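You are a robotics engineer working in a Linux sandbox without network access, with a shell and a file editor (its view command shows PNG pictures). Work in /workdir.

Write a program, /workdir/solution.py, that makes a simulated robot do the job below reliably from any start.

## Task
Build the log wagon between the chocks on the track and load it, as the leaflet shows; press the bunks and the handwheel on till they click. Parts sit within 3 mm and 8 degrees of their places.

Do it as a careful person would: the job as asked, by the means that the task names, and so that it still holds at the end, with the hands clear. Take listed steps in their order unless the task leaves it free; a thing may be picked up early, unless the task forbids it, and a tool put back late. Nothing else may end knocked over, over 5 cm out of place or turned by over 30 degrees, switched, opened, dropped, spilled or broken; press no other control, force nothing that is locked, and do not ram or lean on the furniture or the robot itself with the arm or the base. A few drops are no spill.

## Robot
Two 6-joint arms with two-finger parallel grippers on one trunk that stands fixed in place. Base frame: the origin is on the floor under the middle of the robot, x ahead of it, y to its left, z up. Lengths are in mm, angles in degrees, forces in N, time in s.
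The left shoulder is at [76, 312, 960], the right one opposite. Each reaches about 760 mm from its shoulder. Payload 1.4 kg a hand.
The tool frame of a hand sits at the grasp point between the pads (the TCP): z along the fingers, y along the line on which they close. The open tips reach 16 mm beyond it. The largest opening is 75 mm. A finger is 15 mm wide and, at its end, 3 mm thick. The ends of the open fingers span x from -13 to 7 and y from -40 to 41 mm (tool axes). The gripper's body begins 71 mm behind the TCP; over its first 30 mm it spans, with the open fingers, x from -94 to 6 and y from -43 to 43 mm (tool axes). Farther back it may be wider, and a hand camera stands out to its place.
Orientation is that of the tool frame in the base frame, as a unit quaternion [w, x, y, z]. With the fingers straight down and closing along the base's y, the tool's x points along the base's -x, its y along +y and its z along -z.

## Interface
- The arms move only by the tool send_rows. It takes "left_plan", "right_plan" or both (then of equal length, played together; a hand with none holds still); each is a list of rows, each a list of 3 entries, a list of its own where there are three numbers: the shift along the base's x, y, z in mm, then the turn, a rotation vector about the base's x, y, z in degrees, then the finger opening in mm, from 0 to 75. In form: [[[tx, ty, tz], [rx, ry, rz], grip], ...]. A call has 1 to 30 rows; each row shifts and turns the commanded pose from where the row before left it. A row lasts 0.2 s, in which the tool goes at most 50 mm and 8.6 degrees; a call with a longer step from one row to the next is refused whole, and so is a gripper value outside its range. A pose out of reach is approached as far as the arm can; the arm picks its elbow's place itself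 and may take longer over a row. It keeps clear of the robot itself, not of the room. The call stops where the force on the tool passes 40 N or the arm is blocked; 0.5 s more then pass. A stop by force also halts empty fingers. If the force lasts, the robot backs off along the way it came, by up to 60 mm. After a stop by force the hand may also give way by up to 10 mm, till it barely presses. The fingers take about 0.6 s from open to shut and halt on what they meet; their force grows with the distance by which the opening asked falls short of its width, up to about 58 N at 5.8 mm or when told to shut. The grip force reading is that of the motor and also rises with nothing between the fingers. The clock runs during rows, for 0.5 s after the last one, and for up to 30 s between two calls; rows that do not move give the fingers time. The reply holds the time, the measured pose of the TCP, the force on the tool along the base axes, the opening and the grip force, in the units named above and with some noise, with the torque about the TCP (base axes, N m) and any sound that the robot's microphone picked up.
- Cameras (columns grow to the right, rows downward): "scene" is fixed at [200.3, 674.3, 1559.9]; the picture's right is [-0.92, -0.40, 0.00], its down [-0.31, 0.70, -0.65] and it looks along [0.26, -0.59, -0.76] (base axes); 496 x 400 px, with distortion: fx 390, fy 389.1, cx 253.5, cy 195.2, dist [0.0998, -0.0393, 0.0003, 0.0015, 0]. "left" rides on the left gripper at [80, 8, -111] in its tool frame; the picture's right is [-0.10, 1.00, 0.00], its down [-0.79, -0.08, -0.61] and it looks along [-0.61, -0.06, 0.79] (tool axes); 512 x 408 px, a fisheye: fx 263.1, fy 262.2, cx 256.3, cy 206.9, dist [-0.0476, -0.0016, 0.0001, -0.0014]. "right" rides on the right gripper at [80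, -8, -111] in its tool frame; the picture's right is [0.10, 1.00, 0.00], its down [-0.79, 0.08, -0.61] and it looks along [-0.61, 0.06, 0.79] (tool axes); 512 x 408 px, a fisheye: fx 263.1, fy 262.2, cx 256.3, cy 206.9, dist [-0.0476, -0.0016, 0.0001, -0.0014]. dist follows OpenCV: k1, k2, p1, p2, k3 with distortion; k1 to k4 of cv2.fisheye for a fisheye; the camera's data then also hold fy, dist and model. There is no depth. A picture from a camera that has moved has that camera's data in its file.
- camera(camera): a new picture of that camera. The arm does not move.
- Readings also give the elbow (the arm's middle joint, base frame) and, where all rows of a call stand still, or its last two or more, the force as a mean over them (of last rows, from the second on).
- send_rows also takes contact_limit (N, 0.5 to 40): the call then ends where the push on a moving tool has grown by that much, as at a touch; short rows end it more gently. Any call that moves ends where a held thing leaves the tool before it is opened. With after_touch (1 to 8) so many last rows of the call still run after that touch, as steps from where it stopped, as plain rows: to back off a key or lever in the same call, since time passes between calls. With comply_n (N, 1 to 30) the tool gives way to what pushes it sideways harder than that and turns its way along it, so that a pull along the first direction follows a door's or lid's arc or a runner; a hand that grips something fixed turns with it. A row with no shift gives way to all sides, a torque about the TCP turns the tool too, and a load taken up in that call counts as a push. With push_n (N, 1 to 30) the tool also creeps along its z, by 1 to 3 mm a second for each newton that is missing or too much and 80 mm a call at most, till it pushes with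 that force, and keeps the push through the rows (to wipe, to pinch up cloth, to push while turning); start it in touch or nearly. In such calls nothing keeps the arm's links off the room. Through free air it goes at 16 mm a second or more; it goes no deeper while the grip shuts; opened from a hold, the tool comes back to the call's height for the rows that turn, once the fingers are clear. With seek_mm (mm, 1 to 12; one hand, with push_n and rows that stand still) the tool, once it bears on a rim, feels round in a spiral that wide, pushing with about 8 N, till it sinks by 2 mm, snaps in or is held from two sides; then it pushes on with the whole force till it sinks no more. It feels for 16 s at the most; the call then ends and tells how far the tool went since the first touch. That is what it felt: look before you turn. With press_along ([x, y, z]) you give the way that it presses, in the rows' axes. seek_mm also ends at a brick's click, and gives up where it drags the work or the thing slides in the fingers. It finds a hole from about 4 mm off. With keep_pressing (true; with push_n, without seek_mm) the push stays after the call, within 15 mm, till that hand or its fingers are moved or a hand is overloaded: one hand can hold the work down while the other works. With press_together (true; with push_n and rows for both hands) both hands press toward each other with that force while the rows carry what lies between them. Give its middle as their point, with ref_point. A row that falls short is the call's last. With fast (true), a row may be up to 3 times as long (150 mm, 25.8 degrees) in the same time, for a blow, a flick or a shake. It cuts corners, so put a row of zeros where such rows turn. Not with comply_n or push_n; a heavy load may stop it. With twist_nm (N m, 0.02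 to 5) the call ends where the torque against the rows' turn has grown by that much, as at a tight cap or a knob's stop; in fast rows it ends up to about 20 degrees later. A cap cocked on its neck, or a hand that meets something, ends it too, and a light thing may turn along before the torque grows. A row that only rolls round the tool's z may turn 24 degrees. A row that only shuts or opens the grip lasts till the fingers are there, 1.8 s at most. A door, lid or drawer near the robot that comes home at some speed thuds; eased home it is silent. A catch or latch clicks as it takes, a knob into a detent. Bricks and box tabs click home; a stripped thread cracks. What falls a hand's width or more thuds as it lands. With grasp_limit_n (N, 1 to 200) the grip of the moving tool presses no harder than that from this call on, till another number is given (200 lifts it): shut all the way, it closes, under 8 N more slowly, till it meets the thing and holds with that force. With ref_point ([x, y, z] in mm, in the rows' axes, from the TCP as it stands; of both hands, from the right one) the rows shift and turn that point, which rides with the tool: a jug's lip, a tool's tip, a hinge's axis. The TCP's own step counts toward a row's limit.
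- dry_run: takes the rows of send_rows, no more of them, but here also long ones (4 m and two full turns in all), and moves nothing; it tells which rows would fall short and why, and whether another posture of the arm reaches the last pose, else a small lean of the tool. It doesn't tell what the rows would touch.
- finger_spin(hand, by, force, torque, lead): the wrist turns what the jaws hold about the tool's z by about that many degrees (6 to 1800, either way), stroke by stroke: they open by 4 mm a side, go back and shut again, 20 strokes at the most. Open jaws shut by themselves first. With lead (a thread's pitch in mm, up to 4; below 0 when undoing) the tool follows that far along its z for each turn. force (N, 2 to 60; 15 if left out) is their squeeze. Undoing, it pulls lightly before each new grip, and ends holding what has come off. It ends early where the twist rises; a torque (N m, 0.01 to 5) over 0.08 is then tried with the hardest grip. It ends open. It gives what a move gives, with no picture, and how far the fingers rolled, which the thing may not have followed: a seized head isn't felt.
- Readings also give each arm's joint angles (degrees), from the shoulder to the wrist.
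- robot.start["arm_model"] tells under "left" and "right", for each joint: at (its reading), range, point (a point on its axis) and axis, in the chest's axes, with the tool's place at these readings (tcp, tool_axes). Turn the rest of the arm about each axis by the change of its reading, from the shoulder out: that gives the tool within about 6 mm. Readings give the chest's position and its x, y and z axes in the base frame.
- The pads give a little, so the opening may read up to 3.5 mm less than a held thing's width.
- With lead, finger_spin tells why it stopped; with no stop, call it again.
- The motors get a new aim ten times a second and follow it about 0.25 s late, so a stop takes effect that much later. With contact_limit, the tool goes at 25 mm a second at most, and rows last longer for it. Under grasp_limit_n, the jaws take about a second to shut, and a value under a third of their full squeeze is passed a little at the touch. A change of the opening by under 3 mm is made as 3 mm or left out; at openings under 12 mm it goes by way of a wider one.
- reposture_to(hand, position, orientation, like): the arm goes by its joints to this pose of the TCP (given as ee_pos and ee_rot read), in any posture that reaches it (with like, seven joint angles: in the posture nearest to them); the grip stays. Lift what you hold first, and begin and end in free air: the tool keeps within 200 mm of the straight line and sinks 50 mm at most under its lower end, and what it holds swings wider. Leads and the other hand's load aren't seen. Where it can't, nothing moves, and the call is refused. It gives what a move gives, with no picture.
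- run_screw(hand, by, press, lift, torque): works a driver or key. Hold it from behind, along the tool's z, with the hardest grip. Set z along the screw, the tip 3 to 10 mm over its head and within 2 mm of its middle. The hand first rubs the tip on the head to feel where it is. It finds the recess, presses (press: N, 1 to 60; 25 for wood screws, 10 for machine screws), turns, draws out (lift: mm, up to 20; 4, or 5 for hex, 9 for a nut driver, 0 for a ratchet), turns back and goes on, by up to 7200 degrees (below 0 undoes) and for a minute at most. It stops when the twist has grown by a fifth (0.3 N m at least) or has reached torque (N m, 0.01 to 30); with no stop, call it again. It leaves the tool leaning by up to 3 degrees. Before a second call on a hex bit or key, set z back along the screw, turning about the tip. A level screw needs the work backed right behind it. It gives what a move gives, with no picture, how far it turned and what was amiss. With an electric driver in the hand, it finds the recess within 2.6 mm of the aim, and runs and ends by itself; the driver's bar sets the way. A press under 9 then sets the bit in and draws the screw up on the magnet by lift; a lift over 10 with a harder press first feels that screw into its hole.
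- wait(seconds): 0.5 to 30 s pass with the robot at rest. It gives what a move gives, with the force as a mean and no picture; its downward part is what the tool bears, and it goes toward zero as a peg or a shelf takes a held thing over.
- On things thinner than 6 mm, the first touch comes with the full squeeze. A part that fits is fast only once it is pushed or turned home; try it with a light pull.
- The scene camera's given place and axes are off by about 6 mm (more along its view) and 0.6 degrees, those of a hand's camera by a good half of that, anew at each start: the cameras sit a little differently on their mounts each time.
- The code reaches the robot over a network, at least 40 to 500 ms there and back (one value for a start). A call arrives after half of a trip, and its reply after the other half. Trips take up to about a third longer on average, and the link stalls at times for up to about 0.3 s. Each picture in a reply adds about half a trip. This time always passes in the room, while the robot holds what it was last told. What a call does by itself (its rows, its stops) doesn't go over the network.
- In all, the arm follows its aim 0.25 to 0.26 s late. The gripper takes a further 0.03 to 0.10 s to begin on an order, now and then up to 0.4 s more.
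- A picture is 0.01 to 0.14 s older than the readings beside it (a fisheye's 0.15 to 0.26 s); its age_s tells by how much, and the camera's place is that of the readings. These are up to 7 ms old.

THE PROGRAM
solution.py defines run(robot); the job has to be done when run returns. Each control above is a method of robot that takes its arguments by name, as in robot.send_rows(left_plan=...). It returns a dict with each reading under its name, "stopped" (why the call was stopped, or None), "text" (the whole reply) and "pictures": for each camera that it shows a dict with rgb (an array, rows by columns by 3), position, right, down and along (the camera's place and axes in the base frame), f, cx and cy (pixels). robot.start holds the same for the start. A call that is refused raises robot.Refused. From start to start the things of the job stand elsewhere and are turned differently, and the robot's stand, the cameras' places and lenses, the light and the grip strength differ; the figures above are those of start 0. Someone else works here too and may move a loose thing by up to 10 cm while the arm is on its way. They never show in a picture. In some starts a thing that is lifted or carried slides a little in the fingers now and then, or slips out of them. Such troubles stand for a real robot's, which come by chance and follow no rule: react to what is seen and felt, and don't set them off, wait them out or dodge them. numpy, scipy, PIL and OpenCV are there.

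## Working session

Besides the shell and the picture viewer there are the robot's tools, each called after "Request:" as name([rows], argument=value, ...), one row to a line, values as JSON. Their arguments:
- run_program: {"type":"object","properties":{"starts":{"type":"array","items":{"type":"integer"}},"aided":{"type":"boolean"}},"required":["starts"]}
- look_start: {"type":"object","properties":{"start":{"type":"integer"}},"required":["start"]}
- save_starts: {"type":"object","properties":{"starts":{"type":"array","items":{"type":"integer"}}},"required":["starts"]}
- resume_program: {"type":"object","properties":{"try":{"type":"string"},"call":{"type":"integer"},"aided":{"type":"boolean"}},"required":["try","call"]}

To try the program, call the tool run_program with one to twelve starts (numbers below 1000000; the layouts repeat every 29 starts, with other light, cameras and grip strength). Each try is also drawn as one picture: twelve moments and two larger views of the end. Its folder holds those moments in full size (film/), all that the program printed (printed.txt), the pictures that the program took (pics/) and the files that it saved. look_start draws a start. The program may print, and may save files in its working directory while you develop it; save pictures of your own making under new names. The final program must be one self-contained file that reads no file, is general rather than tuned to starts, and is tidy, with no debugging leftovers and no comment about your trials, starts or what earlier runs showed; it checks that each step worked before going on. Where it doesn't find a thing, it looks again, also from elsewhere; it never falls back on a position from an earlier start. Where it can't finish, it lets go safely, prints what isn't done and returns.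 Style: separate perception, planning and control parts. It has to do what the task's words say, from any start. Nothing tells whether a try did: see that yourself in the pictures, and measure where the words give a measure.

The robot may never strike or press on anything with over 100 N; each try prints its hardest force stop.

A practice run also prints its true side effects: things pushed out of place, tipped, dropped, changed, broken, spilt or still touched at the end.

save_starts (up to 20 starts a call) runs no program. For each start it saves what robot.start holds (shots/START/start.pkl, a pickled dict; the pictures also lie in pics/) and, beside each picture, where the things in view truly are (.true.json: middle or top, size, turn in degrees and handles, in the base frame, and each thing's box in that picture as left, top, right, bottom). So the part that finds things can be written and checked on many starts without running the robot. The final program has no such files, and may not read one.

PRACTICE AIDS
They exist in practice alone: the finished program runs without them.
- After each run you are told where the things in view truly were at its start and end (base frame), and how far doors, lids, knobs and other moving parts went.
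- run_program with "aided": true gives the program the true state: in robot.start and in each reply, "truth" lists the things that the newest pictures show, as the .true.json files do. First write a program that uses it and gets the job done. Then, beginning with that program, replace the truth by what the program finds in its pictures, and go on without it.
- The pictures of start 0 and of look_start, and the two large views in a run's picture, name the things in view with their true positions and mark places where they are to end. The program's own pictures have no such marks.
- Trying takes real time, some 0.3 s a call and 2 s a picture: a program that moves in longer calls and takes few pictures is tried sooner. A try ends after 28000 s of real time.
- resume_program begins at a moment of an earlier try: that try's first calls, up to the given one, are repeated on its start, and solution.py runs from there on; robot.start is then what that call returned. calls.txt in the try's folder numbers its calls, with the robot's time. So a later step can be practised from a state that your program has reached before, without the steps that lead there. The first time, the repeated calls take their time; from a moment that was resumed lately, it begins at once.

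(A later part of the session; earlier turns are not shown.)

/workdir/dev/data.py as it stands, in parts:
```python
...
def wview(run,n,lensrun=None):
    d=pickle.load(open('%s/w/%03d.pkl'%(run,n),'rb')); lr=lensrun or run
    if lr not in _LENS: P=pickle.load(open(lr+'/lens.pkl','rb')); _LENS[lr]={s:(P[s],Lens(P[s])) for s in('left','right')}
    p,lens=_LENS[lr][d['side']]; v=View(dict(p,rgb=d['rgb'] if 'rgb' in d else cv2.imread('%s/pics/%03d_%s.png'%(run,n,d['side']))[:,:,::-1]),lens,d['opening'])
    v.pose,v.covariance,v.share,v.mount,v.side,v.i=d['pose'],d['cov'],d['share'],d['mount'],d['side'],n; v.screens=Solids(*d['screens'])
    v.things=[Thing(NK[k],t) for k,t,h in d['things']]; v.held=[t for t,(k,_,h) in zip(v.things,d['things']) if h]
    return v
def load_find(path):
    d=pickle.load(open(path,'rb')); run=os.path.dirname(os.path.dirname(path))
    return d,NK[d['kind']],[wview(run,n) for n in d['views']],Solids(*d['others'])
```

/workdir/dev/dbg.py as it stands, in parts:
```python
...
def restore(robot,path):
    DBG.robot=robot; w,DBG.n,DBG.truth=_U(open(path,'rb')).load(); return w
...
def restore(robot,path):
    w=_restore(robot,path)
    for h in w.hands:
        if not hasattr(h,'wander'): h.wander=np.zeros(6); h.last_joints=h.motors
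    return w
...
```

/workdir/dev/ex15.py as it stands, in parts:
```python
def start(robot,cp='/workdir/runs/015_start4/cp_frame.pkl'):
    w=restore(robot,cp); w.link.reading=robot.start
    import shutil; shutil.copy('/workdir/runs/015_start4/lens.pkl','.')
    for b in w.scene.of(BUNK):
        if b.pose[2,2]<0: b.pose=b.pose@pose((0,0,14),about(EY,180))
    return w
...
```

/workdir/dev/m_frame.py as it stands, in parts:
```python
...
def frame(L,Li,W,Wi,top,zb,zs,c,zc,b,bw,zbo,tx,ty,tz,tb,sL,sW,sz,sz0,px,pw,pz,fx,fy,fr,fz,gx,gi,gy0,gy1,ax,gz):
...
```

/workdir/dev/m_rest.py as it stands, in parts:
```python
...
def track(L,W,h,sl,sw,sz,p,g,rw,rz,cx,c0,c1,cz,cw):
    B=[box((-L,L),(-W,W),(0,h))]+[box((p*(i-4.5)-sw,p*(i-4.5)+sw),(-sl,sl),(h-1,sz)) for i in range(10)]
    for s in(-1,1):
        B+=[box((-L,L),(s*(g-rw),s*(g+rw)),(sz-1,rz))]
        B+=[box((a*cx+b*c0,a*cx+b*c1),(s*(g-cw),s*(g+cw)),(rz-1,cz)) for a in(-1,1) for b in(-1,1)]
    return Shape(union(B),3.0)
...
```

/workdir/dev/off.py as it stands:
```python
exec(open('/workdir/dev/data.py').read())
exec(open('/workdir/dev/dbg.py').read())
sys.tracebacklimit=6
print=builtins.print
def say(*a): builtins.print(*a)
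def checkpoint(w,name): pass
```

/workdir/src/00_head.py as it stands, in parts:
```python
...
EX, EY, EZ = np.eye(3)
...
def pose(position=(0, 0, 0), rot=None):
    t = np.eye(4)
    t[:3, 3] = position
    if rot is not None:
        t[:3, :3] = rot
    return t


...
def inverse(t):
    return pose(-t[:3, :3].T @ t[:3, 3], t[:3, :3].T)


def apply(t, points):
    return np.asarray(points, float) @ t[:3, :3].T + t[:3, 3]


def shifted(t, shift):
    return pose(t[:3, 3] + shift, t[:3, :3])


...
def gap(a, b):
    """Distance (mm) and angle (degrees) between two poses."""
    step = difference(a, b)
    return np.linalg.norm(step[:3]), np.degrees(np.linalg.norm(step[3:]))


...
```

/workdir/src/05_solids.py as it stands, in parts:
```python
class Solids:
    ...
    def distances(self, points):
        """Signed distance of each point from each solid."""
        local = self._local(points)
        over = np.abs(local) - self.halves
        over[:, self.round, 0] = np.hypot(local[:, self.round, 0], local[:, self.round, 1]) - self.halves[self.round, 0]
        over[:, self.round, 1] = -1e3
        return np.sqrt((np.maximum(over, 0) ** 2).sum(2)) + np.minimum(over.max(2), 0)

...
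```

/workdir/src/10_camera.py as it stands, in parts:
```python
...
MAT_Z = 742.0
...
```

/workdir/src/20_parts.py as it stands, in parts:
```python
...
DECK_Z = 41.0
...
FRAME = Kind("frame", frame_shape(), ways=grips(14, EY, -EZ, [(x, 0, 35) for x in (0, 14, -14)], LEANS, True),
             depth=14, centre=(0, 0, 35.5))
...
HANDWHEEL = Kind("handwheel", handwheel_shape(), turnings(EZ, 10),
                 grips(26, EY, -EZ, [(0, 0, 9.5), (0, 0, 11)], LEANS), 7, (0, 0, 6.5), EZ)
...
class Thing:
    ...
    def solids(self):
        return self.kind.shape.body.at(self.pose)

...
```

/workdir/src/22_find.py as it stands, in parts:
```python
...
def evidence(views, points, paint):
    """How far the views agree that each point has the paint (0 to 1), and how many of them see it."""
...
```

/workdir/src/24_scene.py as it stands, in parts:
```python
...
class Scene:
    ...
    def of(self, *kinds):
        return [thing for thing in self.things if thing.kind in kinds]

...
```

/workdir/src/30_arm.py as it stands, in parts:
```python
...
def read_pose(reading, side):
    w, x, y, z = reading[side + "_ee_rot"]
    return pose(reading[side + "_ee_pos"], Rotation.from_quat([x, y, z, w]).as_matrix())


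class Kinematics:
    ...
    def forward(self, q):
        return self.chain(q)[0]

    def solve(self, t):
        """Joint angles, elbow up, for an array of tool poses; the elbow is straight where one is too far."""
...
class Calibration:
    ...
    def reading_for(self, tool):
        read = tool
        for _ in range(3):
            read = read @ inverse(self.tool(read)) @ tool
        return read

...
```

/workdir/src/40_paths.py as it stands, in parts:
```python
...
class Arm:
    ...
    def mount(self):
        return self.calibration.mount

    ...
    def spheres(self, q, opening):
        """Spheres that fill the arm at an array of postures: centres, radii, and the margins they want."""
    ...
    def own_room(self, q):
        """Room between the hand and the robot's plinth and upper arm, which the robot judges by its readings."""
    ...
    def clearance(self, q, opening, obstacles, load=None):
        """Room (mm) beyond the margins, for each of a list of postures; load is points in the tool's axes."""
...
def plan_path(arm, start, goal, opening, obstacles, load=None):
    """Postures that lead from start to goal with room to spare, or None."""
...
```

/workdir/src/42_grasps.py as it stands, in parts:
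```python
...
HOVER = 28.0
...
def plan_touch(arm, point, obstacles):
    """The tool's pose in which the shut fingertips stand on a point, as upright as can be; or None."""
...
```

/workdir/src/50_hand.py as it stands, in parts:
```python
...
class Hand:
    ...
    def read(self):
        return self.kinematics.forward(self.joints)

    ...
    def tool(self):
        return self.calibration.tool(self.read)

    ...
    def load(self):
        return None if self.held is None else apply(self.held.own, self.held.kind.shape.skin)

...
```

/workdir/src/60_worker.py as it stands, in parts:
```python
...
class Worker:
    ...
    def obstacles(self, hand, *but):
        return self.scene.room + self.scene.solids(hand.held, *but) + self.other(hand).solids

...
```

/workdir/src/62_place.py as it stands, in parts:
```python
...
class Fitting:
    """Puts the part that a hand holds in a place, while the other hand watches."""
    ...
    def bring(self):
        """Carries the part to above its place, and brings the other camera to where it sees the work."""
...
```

View /workdir/v/a.png

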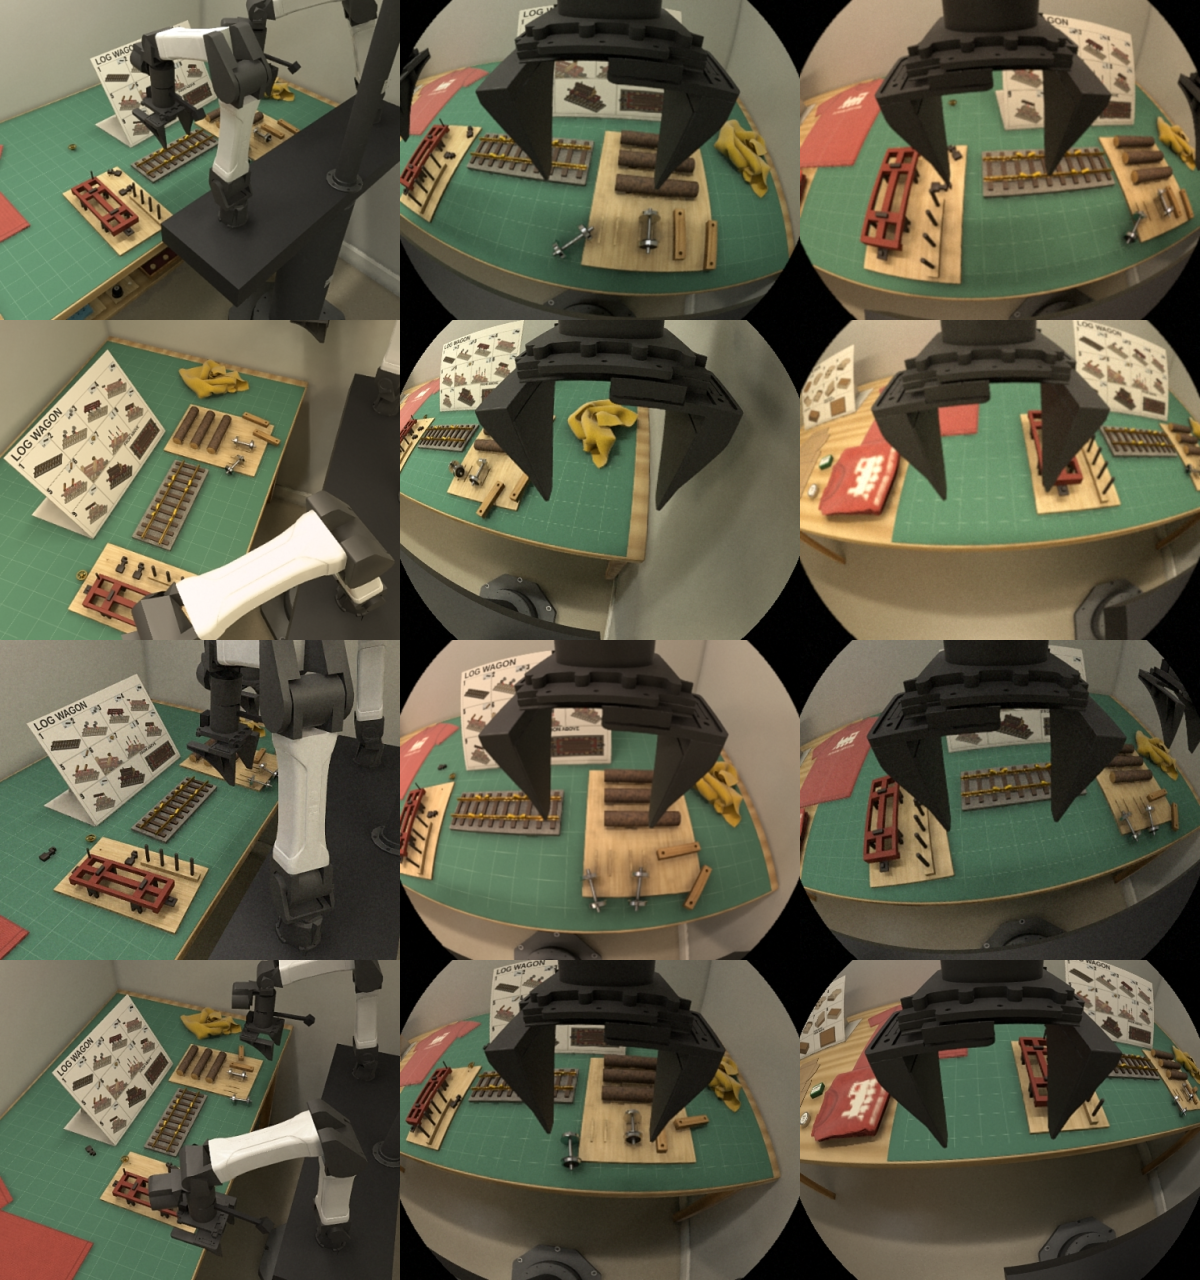

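```bash
cd /workdir; cat > /tmp/t7.py <<'P'
exec(open('/workdir/dev/off.py').read())
for s in (1,2,5,6,9,13):
    run=f'runs/034_start{s}'
    d,kind,V,others=load_find(sorted(glob.glob(run+'/f/*track.pkl'))[0]); xt,yt=d['found'][0][:2,3]
    ys=np.arange(-450,-900,-5.); xs=np.arange(-220,200,10.)
    G=np.stack(np.meshgrid(xt+xs,yt+ys,[MAT_Z]),-1)[:,:,0]
    e,seen=evidence(V,G.reshape(-1,3),'mat'); e=e.reshape(G.shape[:2])
    row=np.quantile(e,0.8,axis=1)
    xs2=np.arange(-100,-400,-5.); G=np.stack(np.meshgrid(xt+xs2,yt+np.arange(-200,200,10.),[MAT_Z]),-1)[:,:,0]
    col=np.quantile(evidence(V,G.reshape(-1,3),'mat')[0].reshape(G.shape[:2]),0.8,axis=0)
    print(s,len(V),'track %.0f %.0f'%(xt,yt),'right edge',ys[row>0.25][-1],'abs %.0f'%(yt+ys[row>0.25][-1]),row[::6][:9],'front',xs2[col>0.25][-1])
for s,n in((2,33),(6,28)):
    print(open(f'runs/034_start{s}/calls.txt').read().split('\n')[n-1][:100])
P
python /tmp/t7.py 2>&1 | tail -12 | cut -c1-250; grep -v "look \|own moved\|refine\|glide" runs/034_start13/log.txt | sed -n 12,75p | cut -c1-190
```

```text
1 6 track 484 49 right edge -605.0 abs -556 [0.79 0.76 0.42 0.   0.05 0.46 0.   0.   0.  ] front -235.0
2 6 track 447 144 right edge -605.0 abs -461 [0.83 0.81 0.4  0.   0.52 0.6  0.   0.   0.  ] front -215.0
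5 6 track 534 99 right edge -605.0 abs -506 [0.78 0.76 0.72 0.68 0.67 0.6  0.   0.   0.  ] front -230.0
6 6 track 540 154 right edge -605.0 abs -451 [0.83 0.82 0.81 0.8  0.78 0.71 0.   0.   0.  ] front -230.0
9 6 track 485 48 right edge -600.0 abs -552 [0.73 0.78 0.3  0.   0.11 0.26 0.   0.   0.  ] front -235.0
13 6 track 535 100 right edge -605.0 abs -505 [0.81 0.8  0.78 0.72 0.7  0.64 0.   0.   0.  ] front -230.0
33 65.9 s send_rows
28 62.3 s send_rows
[55 54s] == checkpoint 0055 call 55
[55 54s] PLAN left wheelset [391.47 -68.87 763.92] left cost 0.3 take [ 0.41 -0.32 -0.85] 22 put [ 0.34 -0.   -0.94] 14 stage None 0.2s
[69 55s]    take opening 5.0
[94 58s]    align [ 0.07 -0.68  8.12] 0.4
[102 59s]    lower 4 [0.88 0.09 2.89] 0.3 [-3.8  0.9  1.3]
[109 60s]    lower 0 [-0.18  0.07  0.54] 0.5 [ 1.8 -0.3  5.3]
[113 61s]    run RESULT left wheelset [0.27 0.35 0.16] 1.2
[113 61s] == checkpoint 0113 call 113
[113 61s] PLAN right wheelset [ 411.57 -171.01  768.47] right cost 0.5 take [ 0.42 -0.05 -0.91] 22 put [ 0.42  0.16 -0.89] 14 stage None 0.1s
[127 62s]    take opening 4.8
[151 65s]    align [-0.09  0.13  9.16] 0.3
[158 66s]    lower 4 [ 0.78 -0.78  4.71] 0.7 [2.  1.9 1.3]
[164 67s]    lower 0 [ 0.4  -0.24 -0.13] 0.5 [ 1.9  1.6 -0.2]
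[168 68s]    run RESULT right wheelset [-0.19 -0.59 -0.01] 1.3
[168 68s] == checkpoint 0168 call 168
[168 68s] PLAN frame [499.37 412.41 785.2 ] left cost 0.1 take [ 0.34 -0.03 -0.94] 30 put [-0.   -0.34 -0.94] 22 stage None 0.0s
[182 71s]    take opening 13.4
[206 75s]    align [ 0.45  0.37 15.51] 0.2
[216 77s]    lower 10 [-0.33 -1.25  6.95] 0.4 [ 6.4 -2.6 -1.5]
[233 79s]    lower 0 [ 0.21 -1.26  0.28] 0.2 [ 5.1 -2.   0.1]
[237 82s]    run RESULT frame [ 0.01 -1.04  0.17] 0.1
[237 82s] == checkpoint 0237 call 237
[237 83s] PLAN left coupler [580.89 283.64 755.79] left cost 0.7 take [ 0.13 -0.1  -0.99] 34 put [-0.    0.17 -0.99] 26 stage None 1.3s
[251 84s]    take opening 17.3
[272 87s]    align [ 0.03 -0.64  8.51] 1.2
[286 88s]    lower 3 [-0.63 -0.15  3.47] 1.2 [ 0.3 -0.2  0.8]
[292 88s]    lower 0 [-0.51  0.21  0.68] 1.1 [ 1.4 -0.4  1.4]
[296 90s]    run RESULT left coupler [-2.08  0.85  2.13] 9.2
[296 90s] == checkpoint 0296 call 296
[296 91s] PLAN left coupler [533.53 225.57 804.19] left cost 0.7 take [-0.04 -0.49 -0.87] 34 put [-0.   -0.35 -0.94] 26 stage None 1.3s
[318 92s]    take opening 17.1
[340 95s]    align [ 0.77 -0.36  8.37] 1.3
[348 95s]    lower 3 [-0.47 -0.38  2.19] 2.3 [ 0.5 -0.4  0.2]
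[357 96s]    lower 0 [-0.35 -0.45  0.54] 1.9 [-4.1 -0.3  0.7]
[366 98s]    run RESULT left coupler [-0.95 -0.44 -0.27] 4.5
[366 98s] == checkpoint 0366 call 366
[366 107s] PLAN right coupler [449.45 292.57 755.58] left cost 3.1 take [-0.02 -0.19 -0.98] 55 put [-0.09 -0.15 -0.98] 51 stage [424.84  -9.59 742.  ] 9.6s
[390 109s]    take opening 38.9
[411 110s]    set_down None
[411 110s] == checkpoint 0411 call 411
[411 110s] PLAN right coupler [425.79  -9.49 747.97] right cost 2.3 take [ 0.42 -0.27 -0.86] 34 put [-0.    0.5  -0.87] 26 stage None 0.4s
[424 112s]    take opening 17.1
[438 114s]    align [-0.06  0.06  8.08] 0.6
[450 115s]    lower 3 [-1.23 -0.16  2.16] 0.8 [-0.1 -0.5  1. ]
[456 116s]    lower 0 [-0.84  0.17  0.43] 2.5 [2.8 2.2 0.8]
[460 117s]    run RESULT right coupler [-1.12  0.21 -0.32] 5.5
[460 117s] == checkpoint 0460 call 460
[460 117s] PLAN left bunk [ 370.63 -298.77  756.05] right cost 3.9 take [ 0.25 -0.74 -0.63] 34 put [ 0.87 -0.01 -0.5 ] 26 stage None 0.1s
[473 118s]    take opening 17.0
[491 121s]    align [-0.08  0.54 13.67] 1.3
[501 122s]    lower 4 [-0.4  -0.9   6.66] 0.7 [-4.1 -7.4  1.4]
[502 122s]    >> send_rows {'push_n': 25, 'press_along': [0, 0, -1], 'seek_mm': 3} None right joints allow a turn about the tool's z of: [80.0, -40.0] / the right tool went since the first t
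[502 122s]    press right (25,) 0 [-0.1  3.2  9.9]
[503 122s]    >> send_rows {'push_n': 30, 'press_along': [0, 0, -1]} None right joints allow a turn about the tool's z of: [80.0, -40.0] / heard: snap
[503 122s]    press right (30,) 1 [-9.9 -2.  23.8]
[507 124s] PRINT left bunk: the frame is not where it was
[507 124s]    withdraw None
[508 124s]    withdraw None
[523 130s] FIND frame 1 6 views -> [] 5
[531 136s] FIND frame 1 10 views -> [] 5
[542 143s] FIND frame 1 15 views -> [] 5
[559 151s] FIND frame 1 8 views -> [] 5
[567 159s] FIND frame 1 12 views -> [] 5
[585 169s] FIND frame 1 16 views -> [] 5
```

```bash
cd /workdir; rm -f v/a.png; awk -F'[][ ]' '$2>=491 && $2<=508' runs/034_start13/log.txt | cut -c1-420; cat dev/ov.py | head -20; python dev/ov.py runs/034_start13 478-507 s0.6 c4 2>&1 | tail -3
```

```text
[491 121s]      glide right left 4.2 off [0.56 0.08] F [ 0.9 -0.1  1.6] 6 calls
[491 121s]    align [-0.08  0.54 13.67] 1.3
[499 121s]      glide right left -0.1 off [-0.49 -0.36] F [-4.1 -7.4  1.4] 8 calls
[501 122s]   look 500 right share 0.00 innov [ 0.99 -1.28  1.11  0.02 -0.23 -0.26] doubt 0.28
[501 122s]   look 501 left share 0.91 innov [-0.13 -0.27 -0.23 -0.08  0.08 -0.01] doubt 0.34
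[501 122s]       bunk 0.64/22 0.61/101 own moved [ 0.06  0.16 -1.   -0.87 -0.37  0.89] at [533.82 153.88 822.61]
[501 122s]       frame 0.66/400 0.70/229 own moved [ 2.07  0.93 -0.97  0.45 -0.11 -0.15] at [534.34 101.34 775.11]
[501 122s]    lower 4 [-0.4  -0.9   6.66] 0.7 [-4.1 -7.4  1.4]
[502 122s]    >> send_rows {'push_n': 25, 'press_along': [0, 0, -1], 'seek_mm': 3} None right joints allow a turn about the tool's z of: [80.0, -40.0] / the right tool went since the first touch: [0.1, -0.1, -0.6]
[502 122s]    press right (25,) 0 [-0.1  3.2  9.9]
[503 122s]    >> send_rows {'push_n': 30, 'press_along': [0, 0, -1]} None right joints allow a turn about the tool's z of: [80.0, -40.0] / heard: snap
[503 122s]    press right (30,) 1 [-9.9 -2.  23.8]
[507 124s]   look 506 right share 0.00 innov [-0.64  0.26  1.46  0.46 -0.44  0.05] doubt 0.44
[507 124s]   look 507 left share 0.92 innov [-0.37 -0.19 -0.03 -0.01  0.06 -0.06] doubt 0.38
[507 124s]       bunk 0.00/0 0.49/60 own moved [ 6.24  0.36  0.21 -0.79 -4.3  -2.23] at [553.2  146.85 807.8 ]
[507 124s]       frame MISSING own moved [ 0.  0.  0. -0.  0. -0.] at [534.43 101.35 775.14]
[507 124s] PRINT left bunk: the frame is not where it was
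[507 124s]    withdraw None
[508 124s]    withdraw None
import sys,glob,cv2,numpy as np
d=sys.argv[1]; names=sys.argv[2:]; fs=sorted(glob.glob(d+'/o/*.jpg'))
cols=4; scale=0.8
sel=[]
for n in names:
    if n.startswith('c'): cols=int(n[1:]); continue
    if n.startswith('s'): scale=float(n[1:]); continue
    a,b=(n.split('-')+[n])[:2]; sel+=[f for f in fs if int(a)<=int(f.split('/')[-1][:-4])<=int(b)]
ims=[cv2.resize(cv2.imread(f),None,fx=scale,fy=scale,interpolation=cv2.INTER_AREA) for f in (sel or fs)]
cols=min(cols,len(ims))
while len(ims)%cols: ims.append(ims[0]*0)
cv2.imwrite('/workdir/v/a.png',np.vstack([np.hstack(ims[i:i+cols]) for i in range(0,len(ims),cols)]))
```

View /workdir/v/a.png

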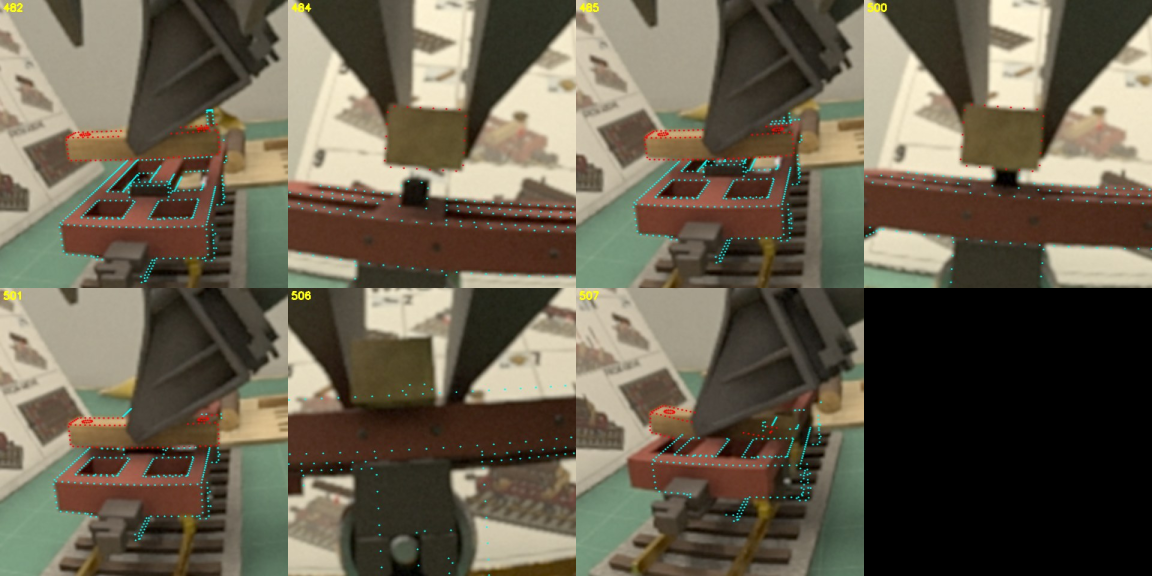

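```bash
cd /workdir; cat > /tmp/t8.py <<'P'
exec(open('/workdir/dev/off.py').read())
run=sys.argv[1]
for n in map(int,sys.argv[2:]):
    v=wview(run,n); print(n,v.side,'tool',v.tool[:3,3],'z',v.tool[:3,2],'y',v.tool[:3,1],'open %.1f'%v.fingers.opening)
P
python /tmp/t8.py runs/034_start13 484 500 506 2>&1 | tail; rm -f v/a.png; python - <<'P'
import cv2,numpy as np,glob
ims=[cv2.rotate(cv2.imread(f'/workdir/runs/034_start13/pics/{n}.png'),cv2.ROTATE_180)[60:380,60:460] for n in ('501_left','507_left','506_right')]
cv2.imwrite('/workdir/v/a.png',np.hstack(ims))
P
```

```text
484 right tool [526.89 151.75 845.75] z [ 0.86 -0.02 -0.51] y [ 0.03  1.   -0.  ] open 17.0
500 right tool [525.23 153.9  838.23] z [ 0.86 -0.03 -0.5 ] y [0.04 1.   0.  ] open 17.0
506 right tool [539.58 157.47 827.61] z [ 0.92 -0.   -0.39] y [0.06 0.99 0.14] open 26.1[ WARN:0@0.008] global loadsave.cpp:275 findDecoder imread_('/workdir/runs/034_start13/pics/501_left.png'): can't open/read file: check file path/integrity
Traceback (most recent call last):
  File "<stdin>", line 2, in <module>
TypeError: 'NoneType' object is not subscriptable
```

View /workdir/v/a.png

```text
The path /workdir/v/a.png does not exist. Please provide a valid path.
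```

```bash
cd /workdir; cat > dev/lg.sh <<'P'
#!/bin/bash
# lg.sh RUN FROM TO [all]
if [ -z "$4" ]; then F='look \|own moved\|refine\|glide\|checkpoint\|withdraw'; else F='checkpoint\|withdraw'; fi
awk -F'[][ ]' -v a=$2 -v b=$3 '$2>=a && $2<=b' /workdir/runs/$1/log.txt | grep -v "$F" | sed -E 's/(left|right) joints allow a turn about the tool.s z of: \[[^]]*\]//; s/; the commanded pose is now the measured one//; s/ +/ /g; s/^\[([0-9]+) [0-9]+s\]/\1/' | cut -c1-${W:-170}
P
chmod +x dev/lg.sh; dev/lg.sh 034_start9 112 460
```

```text
113 run RESULT left wheelset [ 0.4 0.38 -0.11] 1.5
113 PLAN right wheelset [ 297.14 -241.1 764.3 ] right cost 0.3 take [ 0.28 -0.22 -0.93] 22 put [ 0.17 -0. -0.98] 14 stage None 0.2s
126 take opening 5.1
127 PRINT right wheelset: no free way for the left arm
128 PRINT right wheelset: no free way for the left arm
142 set_down None
142 put_away None
142 PLAN right wheelset [329.53 30.13 760.03] left cost 0.8 take [ 0.42 -0.25 -0.87] 22 put [ 0.5 -0. -0.87] 14 stage None 0.1s
156 take opening 4.8
175 align [-0.41 -0.44 7.51] 1.0
184 lower 4 [ 0.5 -0.38 5.71] 1.9 [-0.8 -0.3 0.8]
193 lower 0 [ 0.19 -0.35 0.94] 1.2 [-0.6 -0.4 6.2]
197 run RESULT right wheelset [ 0.22 0.31 -0.48] 2.0
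197 PLAN frame [427.91 344.27 785.31] left cost 0.0 take [ 0.17 0.01 -0.98] 30 put [-0. -0.17 -0.98] 22 stage None 0.0s
210 take opening 13.6
211 >> send_rows {} stopped in row 4 (left hand): the held thing left the tool / stopped in row 4 (left hand): the held thing left the tool; the commanded pose is now the
211 PRINT frame: the left arm was stopped: stopped in row 4 (left hand): the held thing left the tool
217 FIND frame 1 3 views -> [array([435.43, 346.18, 785.33])] 2
217 search [435.38 346.08 749.83]
217 PLAN frame [435.43 346.18 785.33] left cost 0.7 take [ 0.49 0.07 -0.87] 30 put [-0. -0.5 -0.87] 22 stage None 0.0s
229 take opening 13.6
244 align [-0.12 -0.17 14.55] 0.3
251 lower 10 [-0.21 0.42 10.67] 0.2 [0.4 0.1 0.5]
273 lower 0 [ 0.51 -0.05 0.28] 0.1 [-1.2 -0.7 3.7]
277 run RESULT frame [0.5 0.14 0.25] 0.3
277 PLAN left coupler [463.73 258.63 755.67] left cost 1.9 take [ 0.03 -0.33 -0.94] 34 put [ 0. 0.34 -0.94] 26 stage None 1.2s
289 take opening 17.0
315 align [ 0.68 -0.01 7.45] 0.3
324 PRINT left coupler: the frame is not where it was
341 FIND frame 1 6 views -> [array([484.68, 48.2 , 809.92])] 0
341 search [484.8 48.24 774.42]
341 PRINT left coupler: no free way for the left arm
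369 set_down None
369 put_away None
369 PLAN left coupler [330.05 32.53 748.16] left cost 0.9 take [-0. 0. -1.] 34 put [ 0. 0. -1.] 26 stage None 0.1s
397 take opening 17.3
412 align [ 0.04 -0.47 8.4 ] 0.9
424 lower 3 [-0.07 0.07 2.54] 0.7 [-1. 0.7 0.6]
427 lower 0 [-0.03 0.09 0.63] 1.0 [-0.1 -0.5 1.5]
431 run RESULT left coupler [-1.73 0.2 0.85] 8.2
431 PLAN left coupler [484.16 172.89 803.23] left cost 0.7 take [-0.02 -0.47 -0.88] 34 put [-0. -0.34 -0.94] 26 stage None 0.1s
455 take opening 17.3
```

```bash
cd /workdir; rm -f v/a.png; W=150 dev/lg.sh 034_start9 316 324 a; W=150 dev/lg.sh 034_start9 427 431 a;  python dev/ov.py runs/034_start9 316-324 426-431 s0.75 c3 2>&1 | tail -3
```

```text
320 glide left left -0.4 off [-0.13 0.84] F [-5.6 2.8 1.1] 5 calls
324 look 323 left share 0.96 innov [-0.1 0.62 0.21 0.22 -0.05 -0.05] doubt 0.21
324 look 324 right share 0.90 innov [-0.14 0.16 -0.07 -0.03 0.05 0.03] doubt 0.41
324 coupler 0.75/57 0.47/26 own moved [-0.06 0.12 0. 0.03 0.91 0.9 ] at [484.77 175.5 799.35]
324 frame MISSING own moved [0. 0. 0. 0. 0. 0.] at [484.72 48.43 774.45]
324 PRINT left coupler: the frame is not where it was
427 look 426 left share 0.98 innov [ 0.52 -0.14 0.32 -0.01 -0.06 0. ] doubt 0.20
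427 look 427 right share 0.93 innov [-0.02 0.07 -0.1 -0. -0. -0.01] doubt 0.33
427 coupler 0.57/66 0.44/11 own moved [ 0.01 0.03 -0.12 0.02 0.12 0.17] at [484.22 173.76 797.04]
427 frame 0.80/247 0.84/540 own moved [-0.01 -0.25 -0.01 -0.01 -0.01 0.26] at [484.37 48.26 774.54]
427 lower 0 [-0.03 0.09 0.63] 1.0 [-0.1 -0.5 1.5]
431 look 430 left share 0.97 innov [-0.31 0.1 -0.58 0.03 0.03 0. ] doubt 0.21
431 look 431 right share 0.92 innov [-0.07 0.16 0.1 0.04 0.01 -0.03] doubt 0.33
431 coupler 0.69/92 0.63/36 own moved [ 1.7 -0.11 0.22 -0.7 -8.51 0.88] at [484.05 172.03 797.29]
431 frame 0.85/258 0.84/540 own moved [ 0.04 -0.06 0.13 0.02 -0.04 0.02] at [484.34 48.22 774.66]
431 run RESULT left coupler [-1.73 0.2 0.85] 8.2
431 PLAN left coupler [484.16 172.89 803.23] left cost 0.7 take [-0.02 -0.47 -0.88] 34 put [-0. -0.34 -0.94] 26 stage None 0.1s
```

View /workdir/v/a.png

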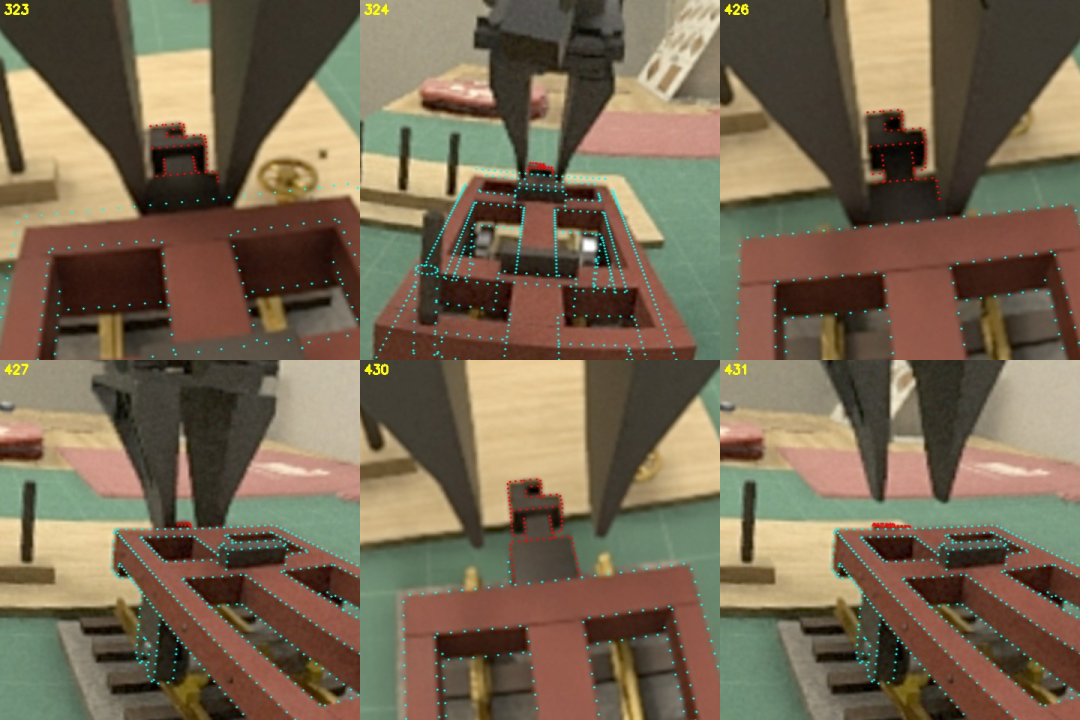

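```bash
cd /workdir; W=160 dev/lg.sh 034_start9 775 830 | grep -v "PLAN\|align"; echo ...; W=160 dev/lg.sh 034_start9 1000 1098 | uniq | head -24; echo; W=160 dev/lg.sh 034_start1 120 500 | grep -v "align\|lower\|>>"
```

```text
809 lower 3 [-0.1 -0.13 3.2 ] 0.8 [2.5 1. 0.3]
811 >> send_rows {} None left hand out of reach, approached as far as the arm can: row 16 (row 16: the arm would meet the other arm; short by 8.0 mm and 1.0 deg
811 PRINT handwheel: the left arm was stopped: out of reach
812 >> send_rows {} None right hand out of reach, approached as far as the arm can: row 1 (row 1: the arm would meet the other arm; short by 8.0 mm and 1.0 degr
813 >> send_rows {} None right hand out of reach, approached as far as the arm can: row 1 (row 1: the arm would meet the other arm; short by 7.0 mm and 7.0 degr
813 PRINT handwheel: the right arm was stopped: out of reach
814 >> send_rows {} None right hand out of reach, approached as far as the arm can: row 1 (row 1: the arm would meet the other arm; short by 9.0 mm and 0.0 degr
827 set_down None
827 put_away None
...
1007 take opening 6.5
1008 PRINT near stake of the right bunk: no free way for the right arm
1009 PRINT near stake of the right bunk: no free way for the right arm
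1024 set_down None
1024 put_away None
1024 PLAN near stake of the right bunk [421.04 255.82 782.27] left cost 0.1 take [ 0.25 0.23 -0.94] 24 put [-0. -0.33 -0.94] 16 stage None 0.1s
1036 take opening 6.5
1058 align [-0.19 -0.26 8.52] 0.2
1071 lower 5 [-0.28 -0.32 1.27] 1.3 [ 1.8 -0.6 0.1]
1077 lower 0 [-0.24 -0.26 0.47] 1.3 [ 3.3 -2.6 1. ]
1081 run RESULT near stake of the right bunk [-0.35 -0.33 0.01] 0.6
1081 PLAN near stake of the left bunk [376.9 157.45 776.79] left cost 0.0 take [ 0.08 0.08 -0.99] 24 put [ 0.06 0.17 -0.98] 16 stage None 0.1s
1085 PRINT near stake of the left bunk: the stake is not where it was
1098 FIND stake 1 6 views -> [array([390.57, 131.14, 745.58])] 3
1098 search [405.45 105.1 746.27]
1098 PLAN near stake of the left bunk NONE 0.8s
1098 PRINT near stake of the left bunk: there is no way to take a stake
1098 PLAN near stake of the left bunk NONE 0.8s
1098 PRINT near stake of the left bunk: there is no way to take a stake
1098 PLAN near stake of the left bunk NONE 0.7s
1098 PRINT near stake of the left bunk: there is no way to take a stake
1098 PLAN near stake of the left bunk NONE 0.7s
1098 PRINT near stake of the left bunk: there is no way to take a stake
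1098 PLAN near stake of the left bunk NONE 0.7s

122 take opening 4.8
123 PRINT right wheelset: no free way for the left arm
124 PRINT right wheelset: no free way for the left arm
139 set_down None
139 put_away None
139 PLAN right wheelset [328.66 46.09 760.03] left cost 1.2 take [ 0.17 -0.3 -0.94] 22 put [ 0.34 -0.32 -0.88] 14 stage None 0.2s
154 take opening 4.8
155 PRINT right wheelset: the left arm was stopped: stopped in row 7 (left hand): the held thing left the tool
168 FIND wheelset 1 6 views -> [array([396.38, -93.57, 759.87])] 4
168 search [396.38 -93.57 759.87]
168 PLAN right wheelset [396.38 -93.57 759.87] right cost 4.5 take [ 0.64 0.1 -0.76] 13 put [ 0.64 -0. -0.77] 14 stage None 3.5s
180 take opening 5.0
181 PRINT right wheelset: the right arm was stopped: stopped in row 7 (right hand): the held thing left the tool
200 FIND wheelset 1 6 views -> [array([455.78, -34.87, 773.62])] 4
200 search [455.78 -34.87 773.62]
200 PLAN right wheelset [455.78 -34.87 773.62] right cost 1.7 take [ 0.16 0.15 -0.98] 22 put [ 0.09 0.17 -0.98] 14 stage None 0.7s
212 take opening 4.8
269 run RESULT right wheelset [ 1.08 -0.67 0.1 ] 1.3
269 PLAN frame [423.47 348.5 785.22] left cost 0.0 take [ 0.17 0.01 -0.98] 30 put [ 0. -0.18 -0.98] 22 stage None 0.0s
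282 take opening 13.4
346 run RESULT frame [0.26 0.76 0.58] 0.2
346 PLAN left coupler [634.59 278.27 747.45] left cost 2.2 take [ 0.48 -0.13 -0.87] 34 put [ 0. -0.5 -0.87] 26 stage None 1.3s
360 take opening 17.2
360 PRINT left coupler: the left coupler can't be put in with this grip
360 PRINT left coupler: the left coupler can't be put in with this grip
386 set_down None
386 put_away None
386 PLAN left coupler [333.16 46.96 748.15] left cost 0.8 take [ 0.01 0. -1. ] 34 put [ 0. 0. -1.] 26 stage None 0.9s
400 take opening 17.2
439 run RESULT left coupler [-0.8 0.09 -0.15] 7.3
439 PLAN left coupler [483.97 174.47 802.09] left cost 1.4 take [ 0.01 -0.46 -0.89] 34 put [-0. -0.35 -0.94] 26 stage None 1.1s
454 take opening 18.9
458 PRINT left coupler: the frame is not where it was
474 FIND frame 1 6 views -> [array([486.96, 52.2 , 818.32])] 3
474 search [483.91 55.03 783.07]
499 PRINT frame: the left arm was stopped: out of reach
499 PLAN frame [486.86 52.22 818.3 ] left cost 0.2 take [-0.1 -0.27 -0.96] 30 put [-0. -0.34 -0.94] 22 stage None 0.0s
```

```bash
cd /workdir; ls runs/034_start9/cp_* | tr '\n' ' ' | sed 's#runs/034_start9/##g'; W=420 dev/lg.sh 034_start9 811 814 | grep ">>" ; cat > /tmp/t9.py <<'P'
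exec(open('/workdir/dev/off.py').read())
run='runs/034_start9'
cp=[f for f in sorted(glob.glob(run+'/cp_*')) if int(f[-8:-4])<809][-1]
w=restore(None,cp)
vs=[wview(run,n) for n in (808,809)]; V={v.side:v for v in vs}
R,L=w.right.arm,w.left.arm
qr=R.solve(V['right'].tool); frame=w.scene.of(FRAME)[0]
obst=w.scene.room+w.scene.solids(w.scene.of(HANDWHEEL)[0])+R.solids(qr,24)
tool=plan_touch(L,apply(frame.pose,(-22,0,DECK_Z)),obst); print(tool[:3,3],tool[:3,2],tool[:3,0],V['right'].tool[:3,:].T)
ql=L.solve(shifted(tool,HOVER*EZ))
print('true clear',L.clearance(ql[None],0,R.solids(qr,24)))
rl,rr=L.kinematics.solve(L.calibration.reading_for(shifted(tool,HOVER*EZ))),R.kinematics.solve(R.calibration.reading_for(V['right'].tool))
print('read clear',L.clearance(rl[None],0,R.solids(rr,24)),ql-rl,qr-rr)
c,r,m=L.spheres(rl,0); D=R.solids(rr,24).distances(c)-r[:,None]; i,j=np.unravel_index(D.argmin(),D.shape); print(i,len(c),j,D.shape,D.min(),c[i],r[i])
P
python /tmp/t9.py 2>&1 | tail -12
```

```text
cp_0055.pkl cp_0113.pkl cp_0127.pkl cp_0128.pkl cp_0142.pkl cp_0197.pkl cp_0217.pkl cp_0277.pkl cp_0341.pkl cp_0369.pkl cp_0431.pkl cp_0501.pkl cp_0542.pkl cp_0610.pkl cp_0651.pkl cp_0696.pkl cp_0741.pkl cp_0812.pkl cp_0814.pkl cp_0827.pkl cp_0901.pkl cp_0947.pkl cp_0994.pkl cp_1008.pkl cp_1009.pkl cp_1024.pkl cp_1081.pkl cp_1098.pkl 811 >> send_rows {} None left hand out of reach, approached as far as the arm can: row 16 (row 16: the arm would meet the other arm; short by 8.0 mm and 1.0 degrees) / 
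812 >> send_rows {} None right hand out of reach, approached as far as the arm can: row 1 (row 1: the arm would meet the other arm; short by 8.0 mm and 1.0 degrees) / 
813 >> send_rows {} None right hand out of reach, approached as far as the arm can: row 1 (row 1: the arm would meet the other arm; short by 7.0 mm and 7.0 degrees) / 
814 >> send_rows {} None right hand out of reach, approached as far as the arm can: row 1 (row 1: the arm would meet the other arm; short by 9.0 mm and 0.0 degrees) / 
Traceback (most recent call last):
  File "/tmp/t9.py", line 5, in <module>
    vs=[wview(run,n) for n in (808,809)]; V={v.side:v for v in vs}
        ~~~~~^^^^^^^
  File "<string>", line 38, in wview
FileNotFoundError: [Errno 2] No such file or directory: 'runs/034_start9/w/808.pkl'
```

```bash
cd /workdir; W=130 dev/lg.sh 034_start9 790 812 a | grep look; cat > /tmp/t9.py <<'P'
exec(open('/workdir/dev/off.py').read())
run='runs/034_start9'
for cp in ('0812','0814'):
    w=restore(None,run+f'/cp_{cp}.pkl')
    R,L=w.right,w.left
    print('L',L.tool[:3,3],L.tool[:3,2],L.tool[:3,0],L.opening,'R',R.tool[:3,3],R.tool[:3,2],R.tool[:3,0],R.opening)
    for name,ql,qr in (('true',L.posture,R.posture),('read',L.motors,R.motors)):
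        c,r,m=L.arm.spheres(ql,L.opening); D=R.arm.solids(qr,R.opening).distances(c)-r[:,None]; i,j=np.unravel_index(D.argmin(),D.shape); print(name,i,len(c),j,D.shape,'%.1f'%D.min(),c[i],r[i],apply(inverse(L.tool),c[i]),apply(inverse(R.tool),c[i]))
P
python /tmp/t9.py 2>&1 | tail -12
```

```text
809 look 803 right share 0.96 innov [-0.38 0.13 0.07 0.07 0.05 -0.02] doubt 0.24
809 look 809 left share 0.00 innov [-0.04 -0.04 0.5 -0.08 -0.18 -0. ] doubt 0.61
L [480.89  75.25 875.05] [ 0.32 -0.17 -0.93] [-0.81  0.45 -0.37] 0.0 R [459.73 -48.38 858.92] [ 0.14 -0.07 -0.99] [-0.93  0.34 -0.15] 23.8
true 173 175 25 (175, 26) 22.9 [ 494.94   65.94 1060.44] 36.0 [ -83.51    0.16 -166.38] [ -25.18  116.83 -201.58]
read 132 175 20 (175, 26) 19.5 [504.63  18.74 979.4 ] 13.0 [-83.   -37.23 -79.83] [ -37.61   76.91 -117.08]
L [481.01  75.19 875.05] [ 0.32 -0.17 -0.93] [-0.81  0.45 -0.37] 0.0 R [459.83 -48.32 859.28] [ 0.14 -0.07 -0.99] [-0.93  0.34 -0.15] 23.8
true 173 175 25 (175, 26) 22.7 [ 495.06   65.87 1060.44] 36.0 [ -83.51    0.16 -166.38] [ -25.23  116.77 -201.18]
read 132 175 20 (175, 26) 19.3 [504.73  18.64 979.4 ] 13.0 [-82.99 -37.27 -79.83] [ -37.63   76.79 -116.68]
```

```bash
cd /workdir; W=130 dev/lg.sh 034_start1 140 155 a; W=130 dev/lg.sh 034_start1 169 181 a | tail -5; for s in 1 5 9 13; do echo $s $(grep -c " wait" runs/034_start$s/calls.txt) $(grep -c "share 0.00" runs/034_start$s/log.txt) $(grep -c " look " runs/034_start$s/log.txt); done; rm -f v/a.png; python dev/ov.py runs/034_start1 144-155 172-181 s0.6 c4 2>&1 | tail -3
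```

```text
143 look 143 left share 0.87 innov [ 0.73 1.03 -1.13 0.39 -0.44 0.05] doubt 0.24
143 wheelset 0.55/206 own moved [-0.04 0.2 -0.08 0.54 0.31 -0.51] at [328.62 46.3 759.95]
146 look 146 left share 0.90 innov [ 0.04 -0.49 -0.23 -0. 0.01 -0.13] doubt 0.22
146 wheelset 0.53/191 own moved [-0.16 0.31 -0.18 0.52 0.32 0.12] at [328.46 46.61 759.77]
151 glide left left -0.6 off [-0.17 0.45] F [-1.4 0.1 1.4] 5 calls
154 look 154 left share 0.91 innov [0.13 0.52 0.04 0.01 0.02 0.05] doubt 0.22
154 wheelset 0.56/160 own moved [-1.5 -0.18 0.12 0.35 -0.77 0.93] at [329.71 46.38 784.43]
154 take opening 4.8
155 >> send_rows {} stopped in row 7 (left hand): the held thing left the tool / stopped in row 7 (left hand): the held thing left
155 PRINT right wheelset: the left arm was stopped: stopped in row 7 (left hand): the held thing left the tool
180 look 180 right share 0.97 innov [-0.1 0.2 0.15 0.07 0.03 -0.03] doubt 0.22
180 wheelset 0.71/158 own moved [-0.41 -0.19 0.11 -0.86 -0.57 -1.05] at [394.81 -94.26 782.17]
180 take opening 5.0
181 >> send_rows {} stopped in row 7 (right hand): the held thing left the tool / stopped in row 7 (right hand): the held thing le
181 PRINT right wheelset: the right arm was stopped: stopped in row 7 (right hand): the held thing left the tool
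1 113 2 403
5 160 8 383
9 93 5 255
13 159 8 800
```

View /workdir/v/a.png

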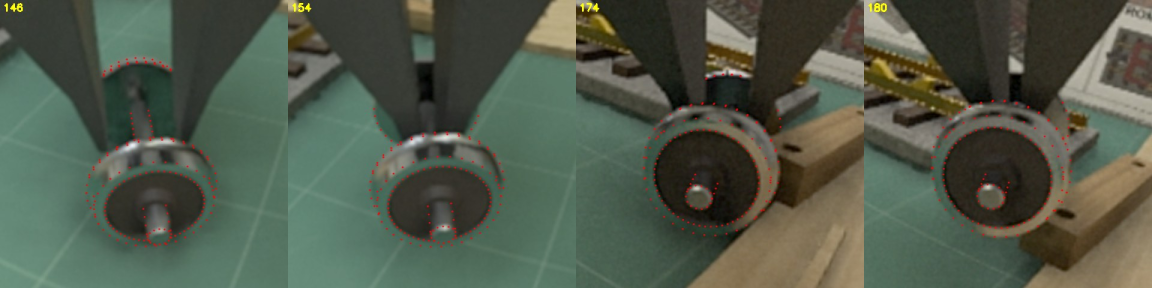

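```bash
cd /workdir; sed -n 801,811p runs/034_start9/calls.txt | tr '\n' ';'; echo; ls runs/034_start9/pics | wc -l; ls runs/034_start9/pics | tail -4; cat > /tmp/t9.py <<'P'
exec(open('/workdir/dev/off.py').read())
run='runs/034_start9'
fs=sorted(glob.glob(run+'/pics/*left.json'))
v=wview(run,809)
L=[(f,json.load(open(f))) for f in fs]
for f,d in L:
    if np.linalg.norm(np.array(d['position'])-v.pose[:3,3])<25: print(f[-14:],d['position'],d['along'],d.get('age_s'))
w=restore(None,run+'/cp_0127.pkl'); h=w.left
print(h.posture,w.right.posture,w.right.tool[:3,3])
place=w.places[1]; f=Fitting(w,w.right,place)
import types
def go(hand,q):
    t0=time.process_time(); r=plan_path(hand.arm,hand.posture,q,hand.opening,w.obstacles(hand),hand.load)
    print(hand.side,q,hand.arm.forward(q)[:3,3],hand.arm.clearance(np.array([hand.posture,q]),hand.opening,w.obstacles(hand)),r and len(r),'%.1f'%(time.process_time()-t0))
    if r is None:
        Q=np.linspace(hand.posture,q,15); print(hand.arm.clearance(Q,hand.opening,w.obstacles(hand)).round(),hand.arm.own_room(Q).round())
w.go=go; f.see=lambda:0; f.bring()
P
python /tmp/t9.py 2>&1 | tail -16 | cut -c1-200
```

```text
801 1369.1 s send_rows;802 1370.3 s send_rows;803 1370.7 s camera;804 1371.1 s camera;805 1372.6 s wait;806 1372.8 s camera;807 1374.3 s wait;808 1374.6 s camera;809 1376.0 s wait;810 1378.5 s send_rows;811 1382.7 s send_rows;
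648
993_left.json
993_left.png
994_right.json
994_right.png
/813_left.json [368.1, 143.3, 917.5] [0.3341, -0.8933, 0.3009] 0.225
/815_left.json [368.0, 143.2, 917.6] [0.3338, -0.8933, 0.301] 0.214
/817_left.json [368.0, 143.2, 917.6] [0.3336, -0.8934, 0.3011] 0.219
/820_left.json [368.0, 143.1, 917.7] [0.3331, -0.8935, 0.3014] 0.227
/822_left.json [368.0, 143.1, 917.7] [0.3329, -0.8935, 0.3015] 0.225
/828_left.json [368.2, 143.1, 917.7] [0.3322, -0.8935, 0.3021] 0.211
/838_left.json [368.3, 143.0, 917.9] [0.3312, -0.8935, 0.303] 0.209
/840_left.json [368.4, 143.0, 917.9] [0.3311, -0.8936, 0.3031] 0.211
/842_left.json [368.4, 143.0, 918.0] [0.3309, -0.8936, 0.3032] 0.223
/859_left.json [368.4, 142.9, 918.1] [0.3296, -0.8938, 0.3043] 0.197
/861_left.json [368.4, 142.9, 918.1] [0.3295, -0.8938, 0.3043] 0.206
/863_left.json [368.4, 142.9, 918.1] [0.3294, -0.8938, 0.3044] 0.225
[-28.26   4.99 104.04  60.27  89.71  -0.26] [35.01 63.48 42.37 66.22 96.21 34.97] [477.16  -4.38 821.19]
right [34.98 63.66 41.99 66.05 96.24 34.73] [478.95  -3.67 821.3 ] [30. 30.] 1 0.0
left [ 65.94  28.57 119.81  -0.54 145.6   52.68] [336.33 -22.11 833.62] [30.   18.85] None 7.5
[ 30.  30.  30.  30.  30.  30.  30.  30.  30.  30.   9.   5. -27.  -4.  19.] [ 84.  91.  99. 108. 118. 124. 121. 116. 110. 102.  89.  73.  53.  29.   2.]
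```

```bash
cd /workdir; cat > /tmp/t9.py <<'P'
exec(open('/workdir/dev/off.py').read())
w=restore(None,'runs/034_start9/cp_0127.pkl'); K=w.left.kinematics
print(K.axes,K.points,K.limits.T,K.rest,K.straight)
rng=np.random.default_rng(0); q=rng.uniform([-60,0,30,-30,30,-90],[70,90,140,90,150,90],(2000,6))
T=K.forward(q); T2=K.forward(K.solve(T)); e=np.linalg.norm((T-T2)[:,:3,3],axis=1); print(np.quantile(e,[.5,.9,.99]))
d=json.load(open('runs/034_start9/pics/813_left.json')); R=np.array([d['right'],d['down'],d['along']]).T
t=pose(d['position'],R)@inverse(w.left.nominal_mount); print(K.solve(t),gap(K.forward(K.solve(t)),t))
S=pickle.load(open('shots/9/start.pkl','rb'))
for s in('left','right'):
    h=w.left if s=='left' else w.right; print(h.nominal_mount[:3,3],h.calibration.mount[:3,3], apply(inverse(read_pose(S,s)),S['pictures'][s]['position']))
import re
for s in (9,5):
    L=open(f'runs/034_start{s}/calls.txt').read().split('\n'); c=''.join(l.split()[3][0] for l in L if l)
    print([c.count('s'+'cw'*k+'c') - c.count('s'+'cw'*(k+1)) for k in range(3)],c.count('cwcwcw'))
P
python /tmp/t9.py 2>&1 | tail -26 | cut -c1-200
```

```text
[[ 0.    0.   -1.  ]
 [ 0.66  0.75  0.  ]
 [ 0.66  0.75  0.  ]
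 [ 0.66  0.75  0.  ]
 [ 0.75 -0.66  0.01]
 [-0.01  0.    1.  ]] [[  59.9  300.   919.1]
 [  75.   286.9  960. ]
 [ 113.3  253.5 1219.1]
 [ 302.    89.6 1253. ]
 [ 332.2   63.4 1179.3]
 [ 302.6   89.2 1143.7]] [[-148.  -88.    2.  -88.    2. -118.]
 [ 173.  118.  175.   88.  178.  118.]] [40.99 11.1  84.93 83.61 90.12 40.45] 13.750648221181336
[0.01 0.01 0.01]
[ 28.53   6.43 131.59 -24.99  58.35 -18.12] (np.float64(0.018974516504856157), np.float64(0.00464653597928193))
[  79.87    6.84 -111.46] [  81.26    7.87 -109.83] [  79.87    6.84 -111.46]
[  79.74   -7.42 -110.49] [  80.33   -6.78 -108.34] [  79.74   -7.42 -110.49]
[161, 4, 2] 27
[270, 7, 0] 51
```

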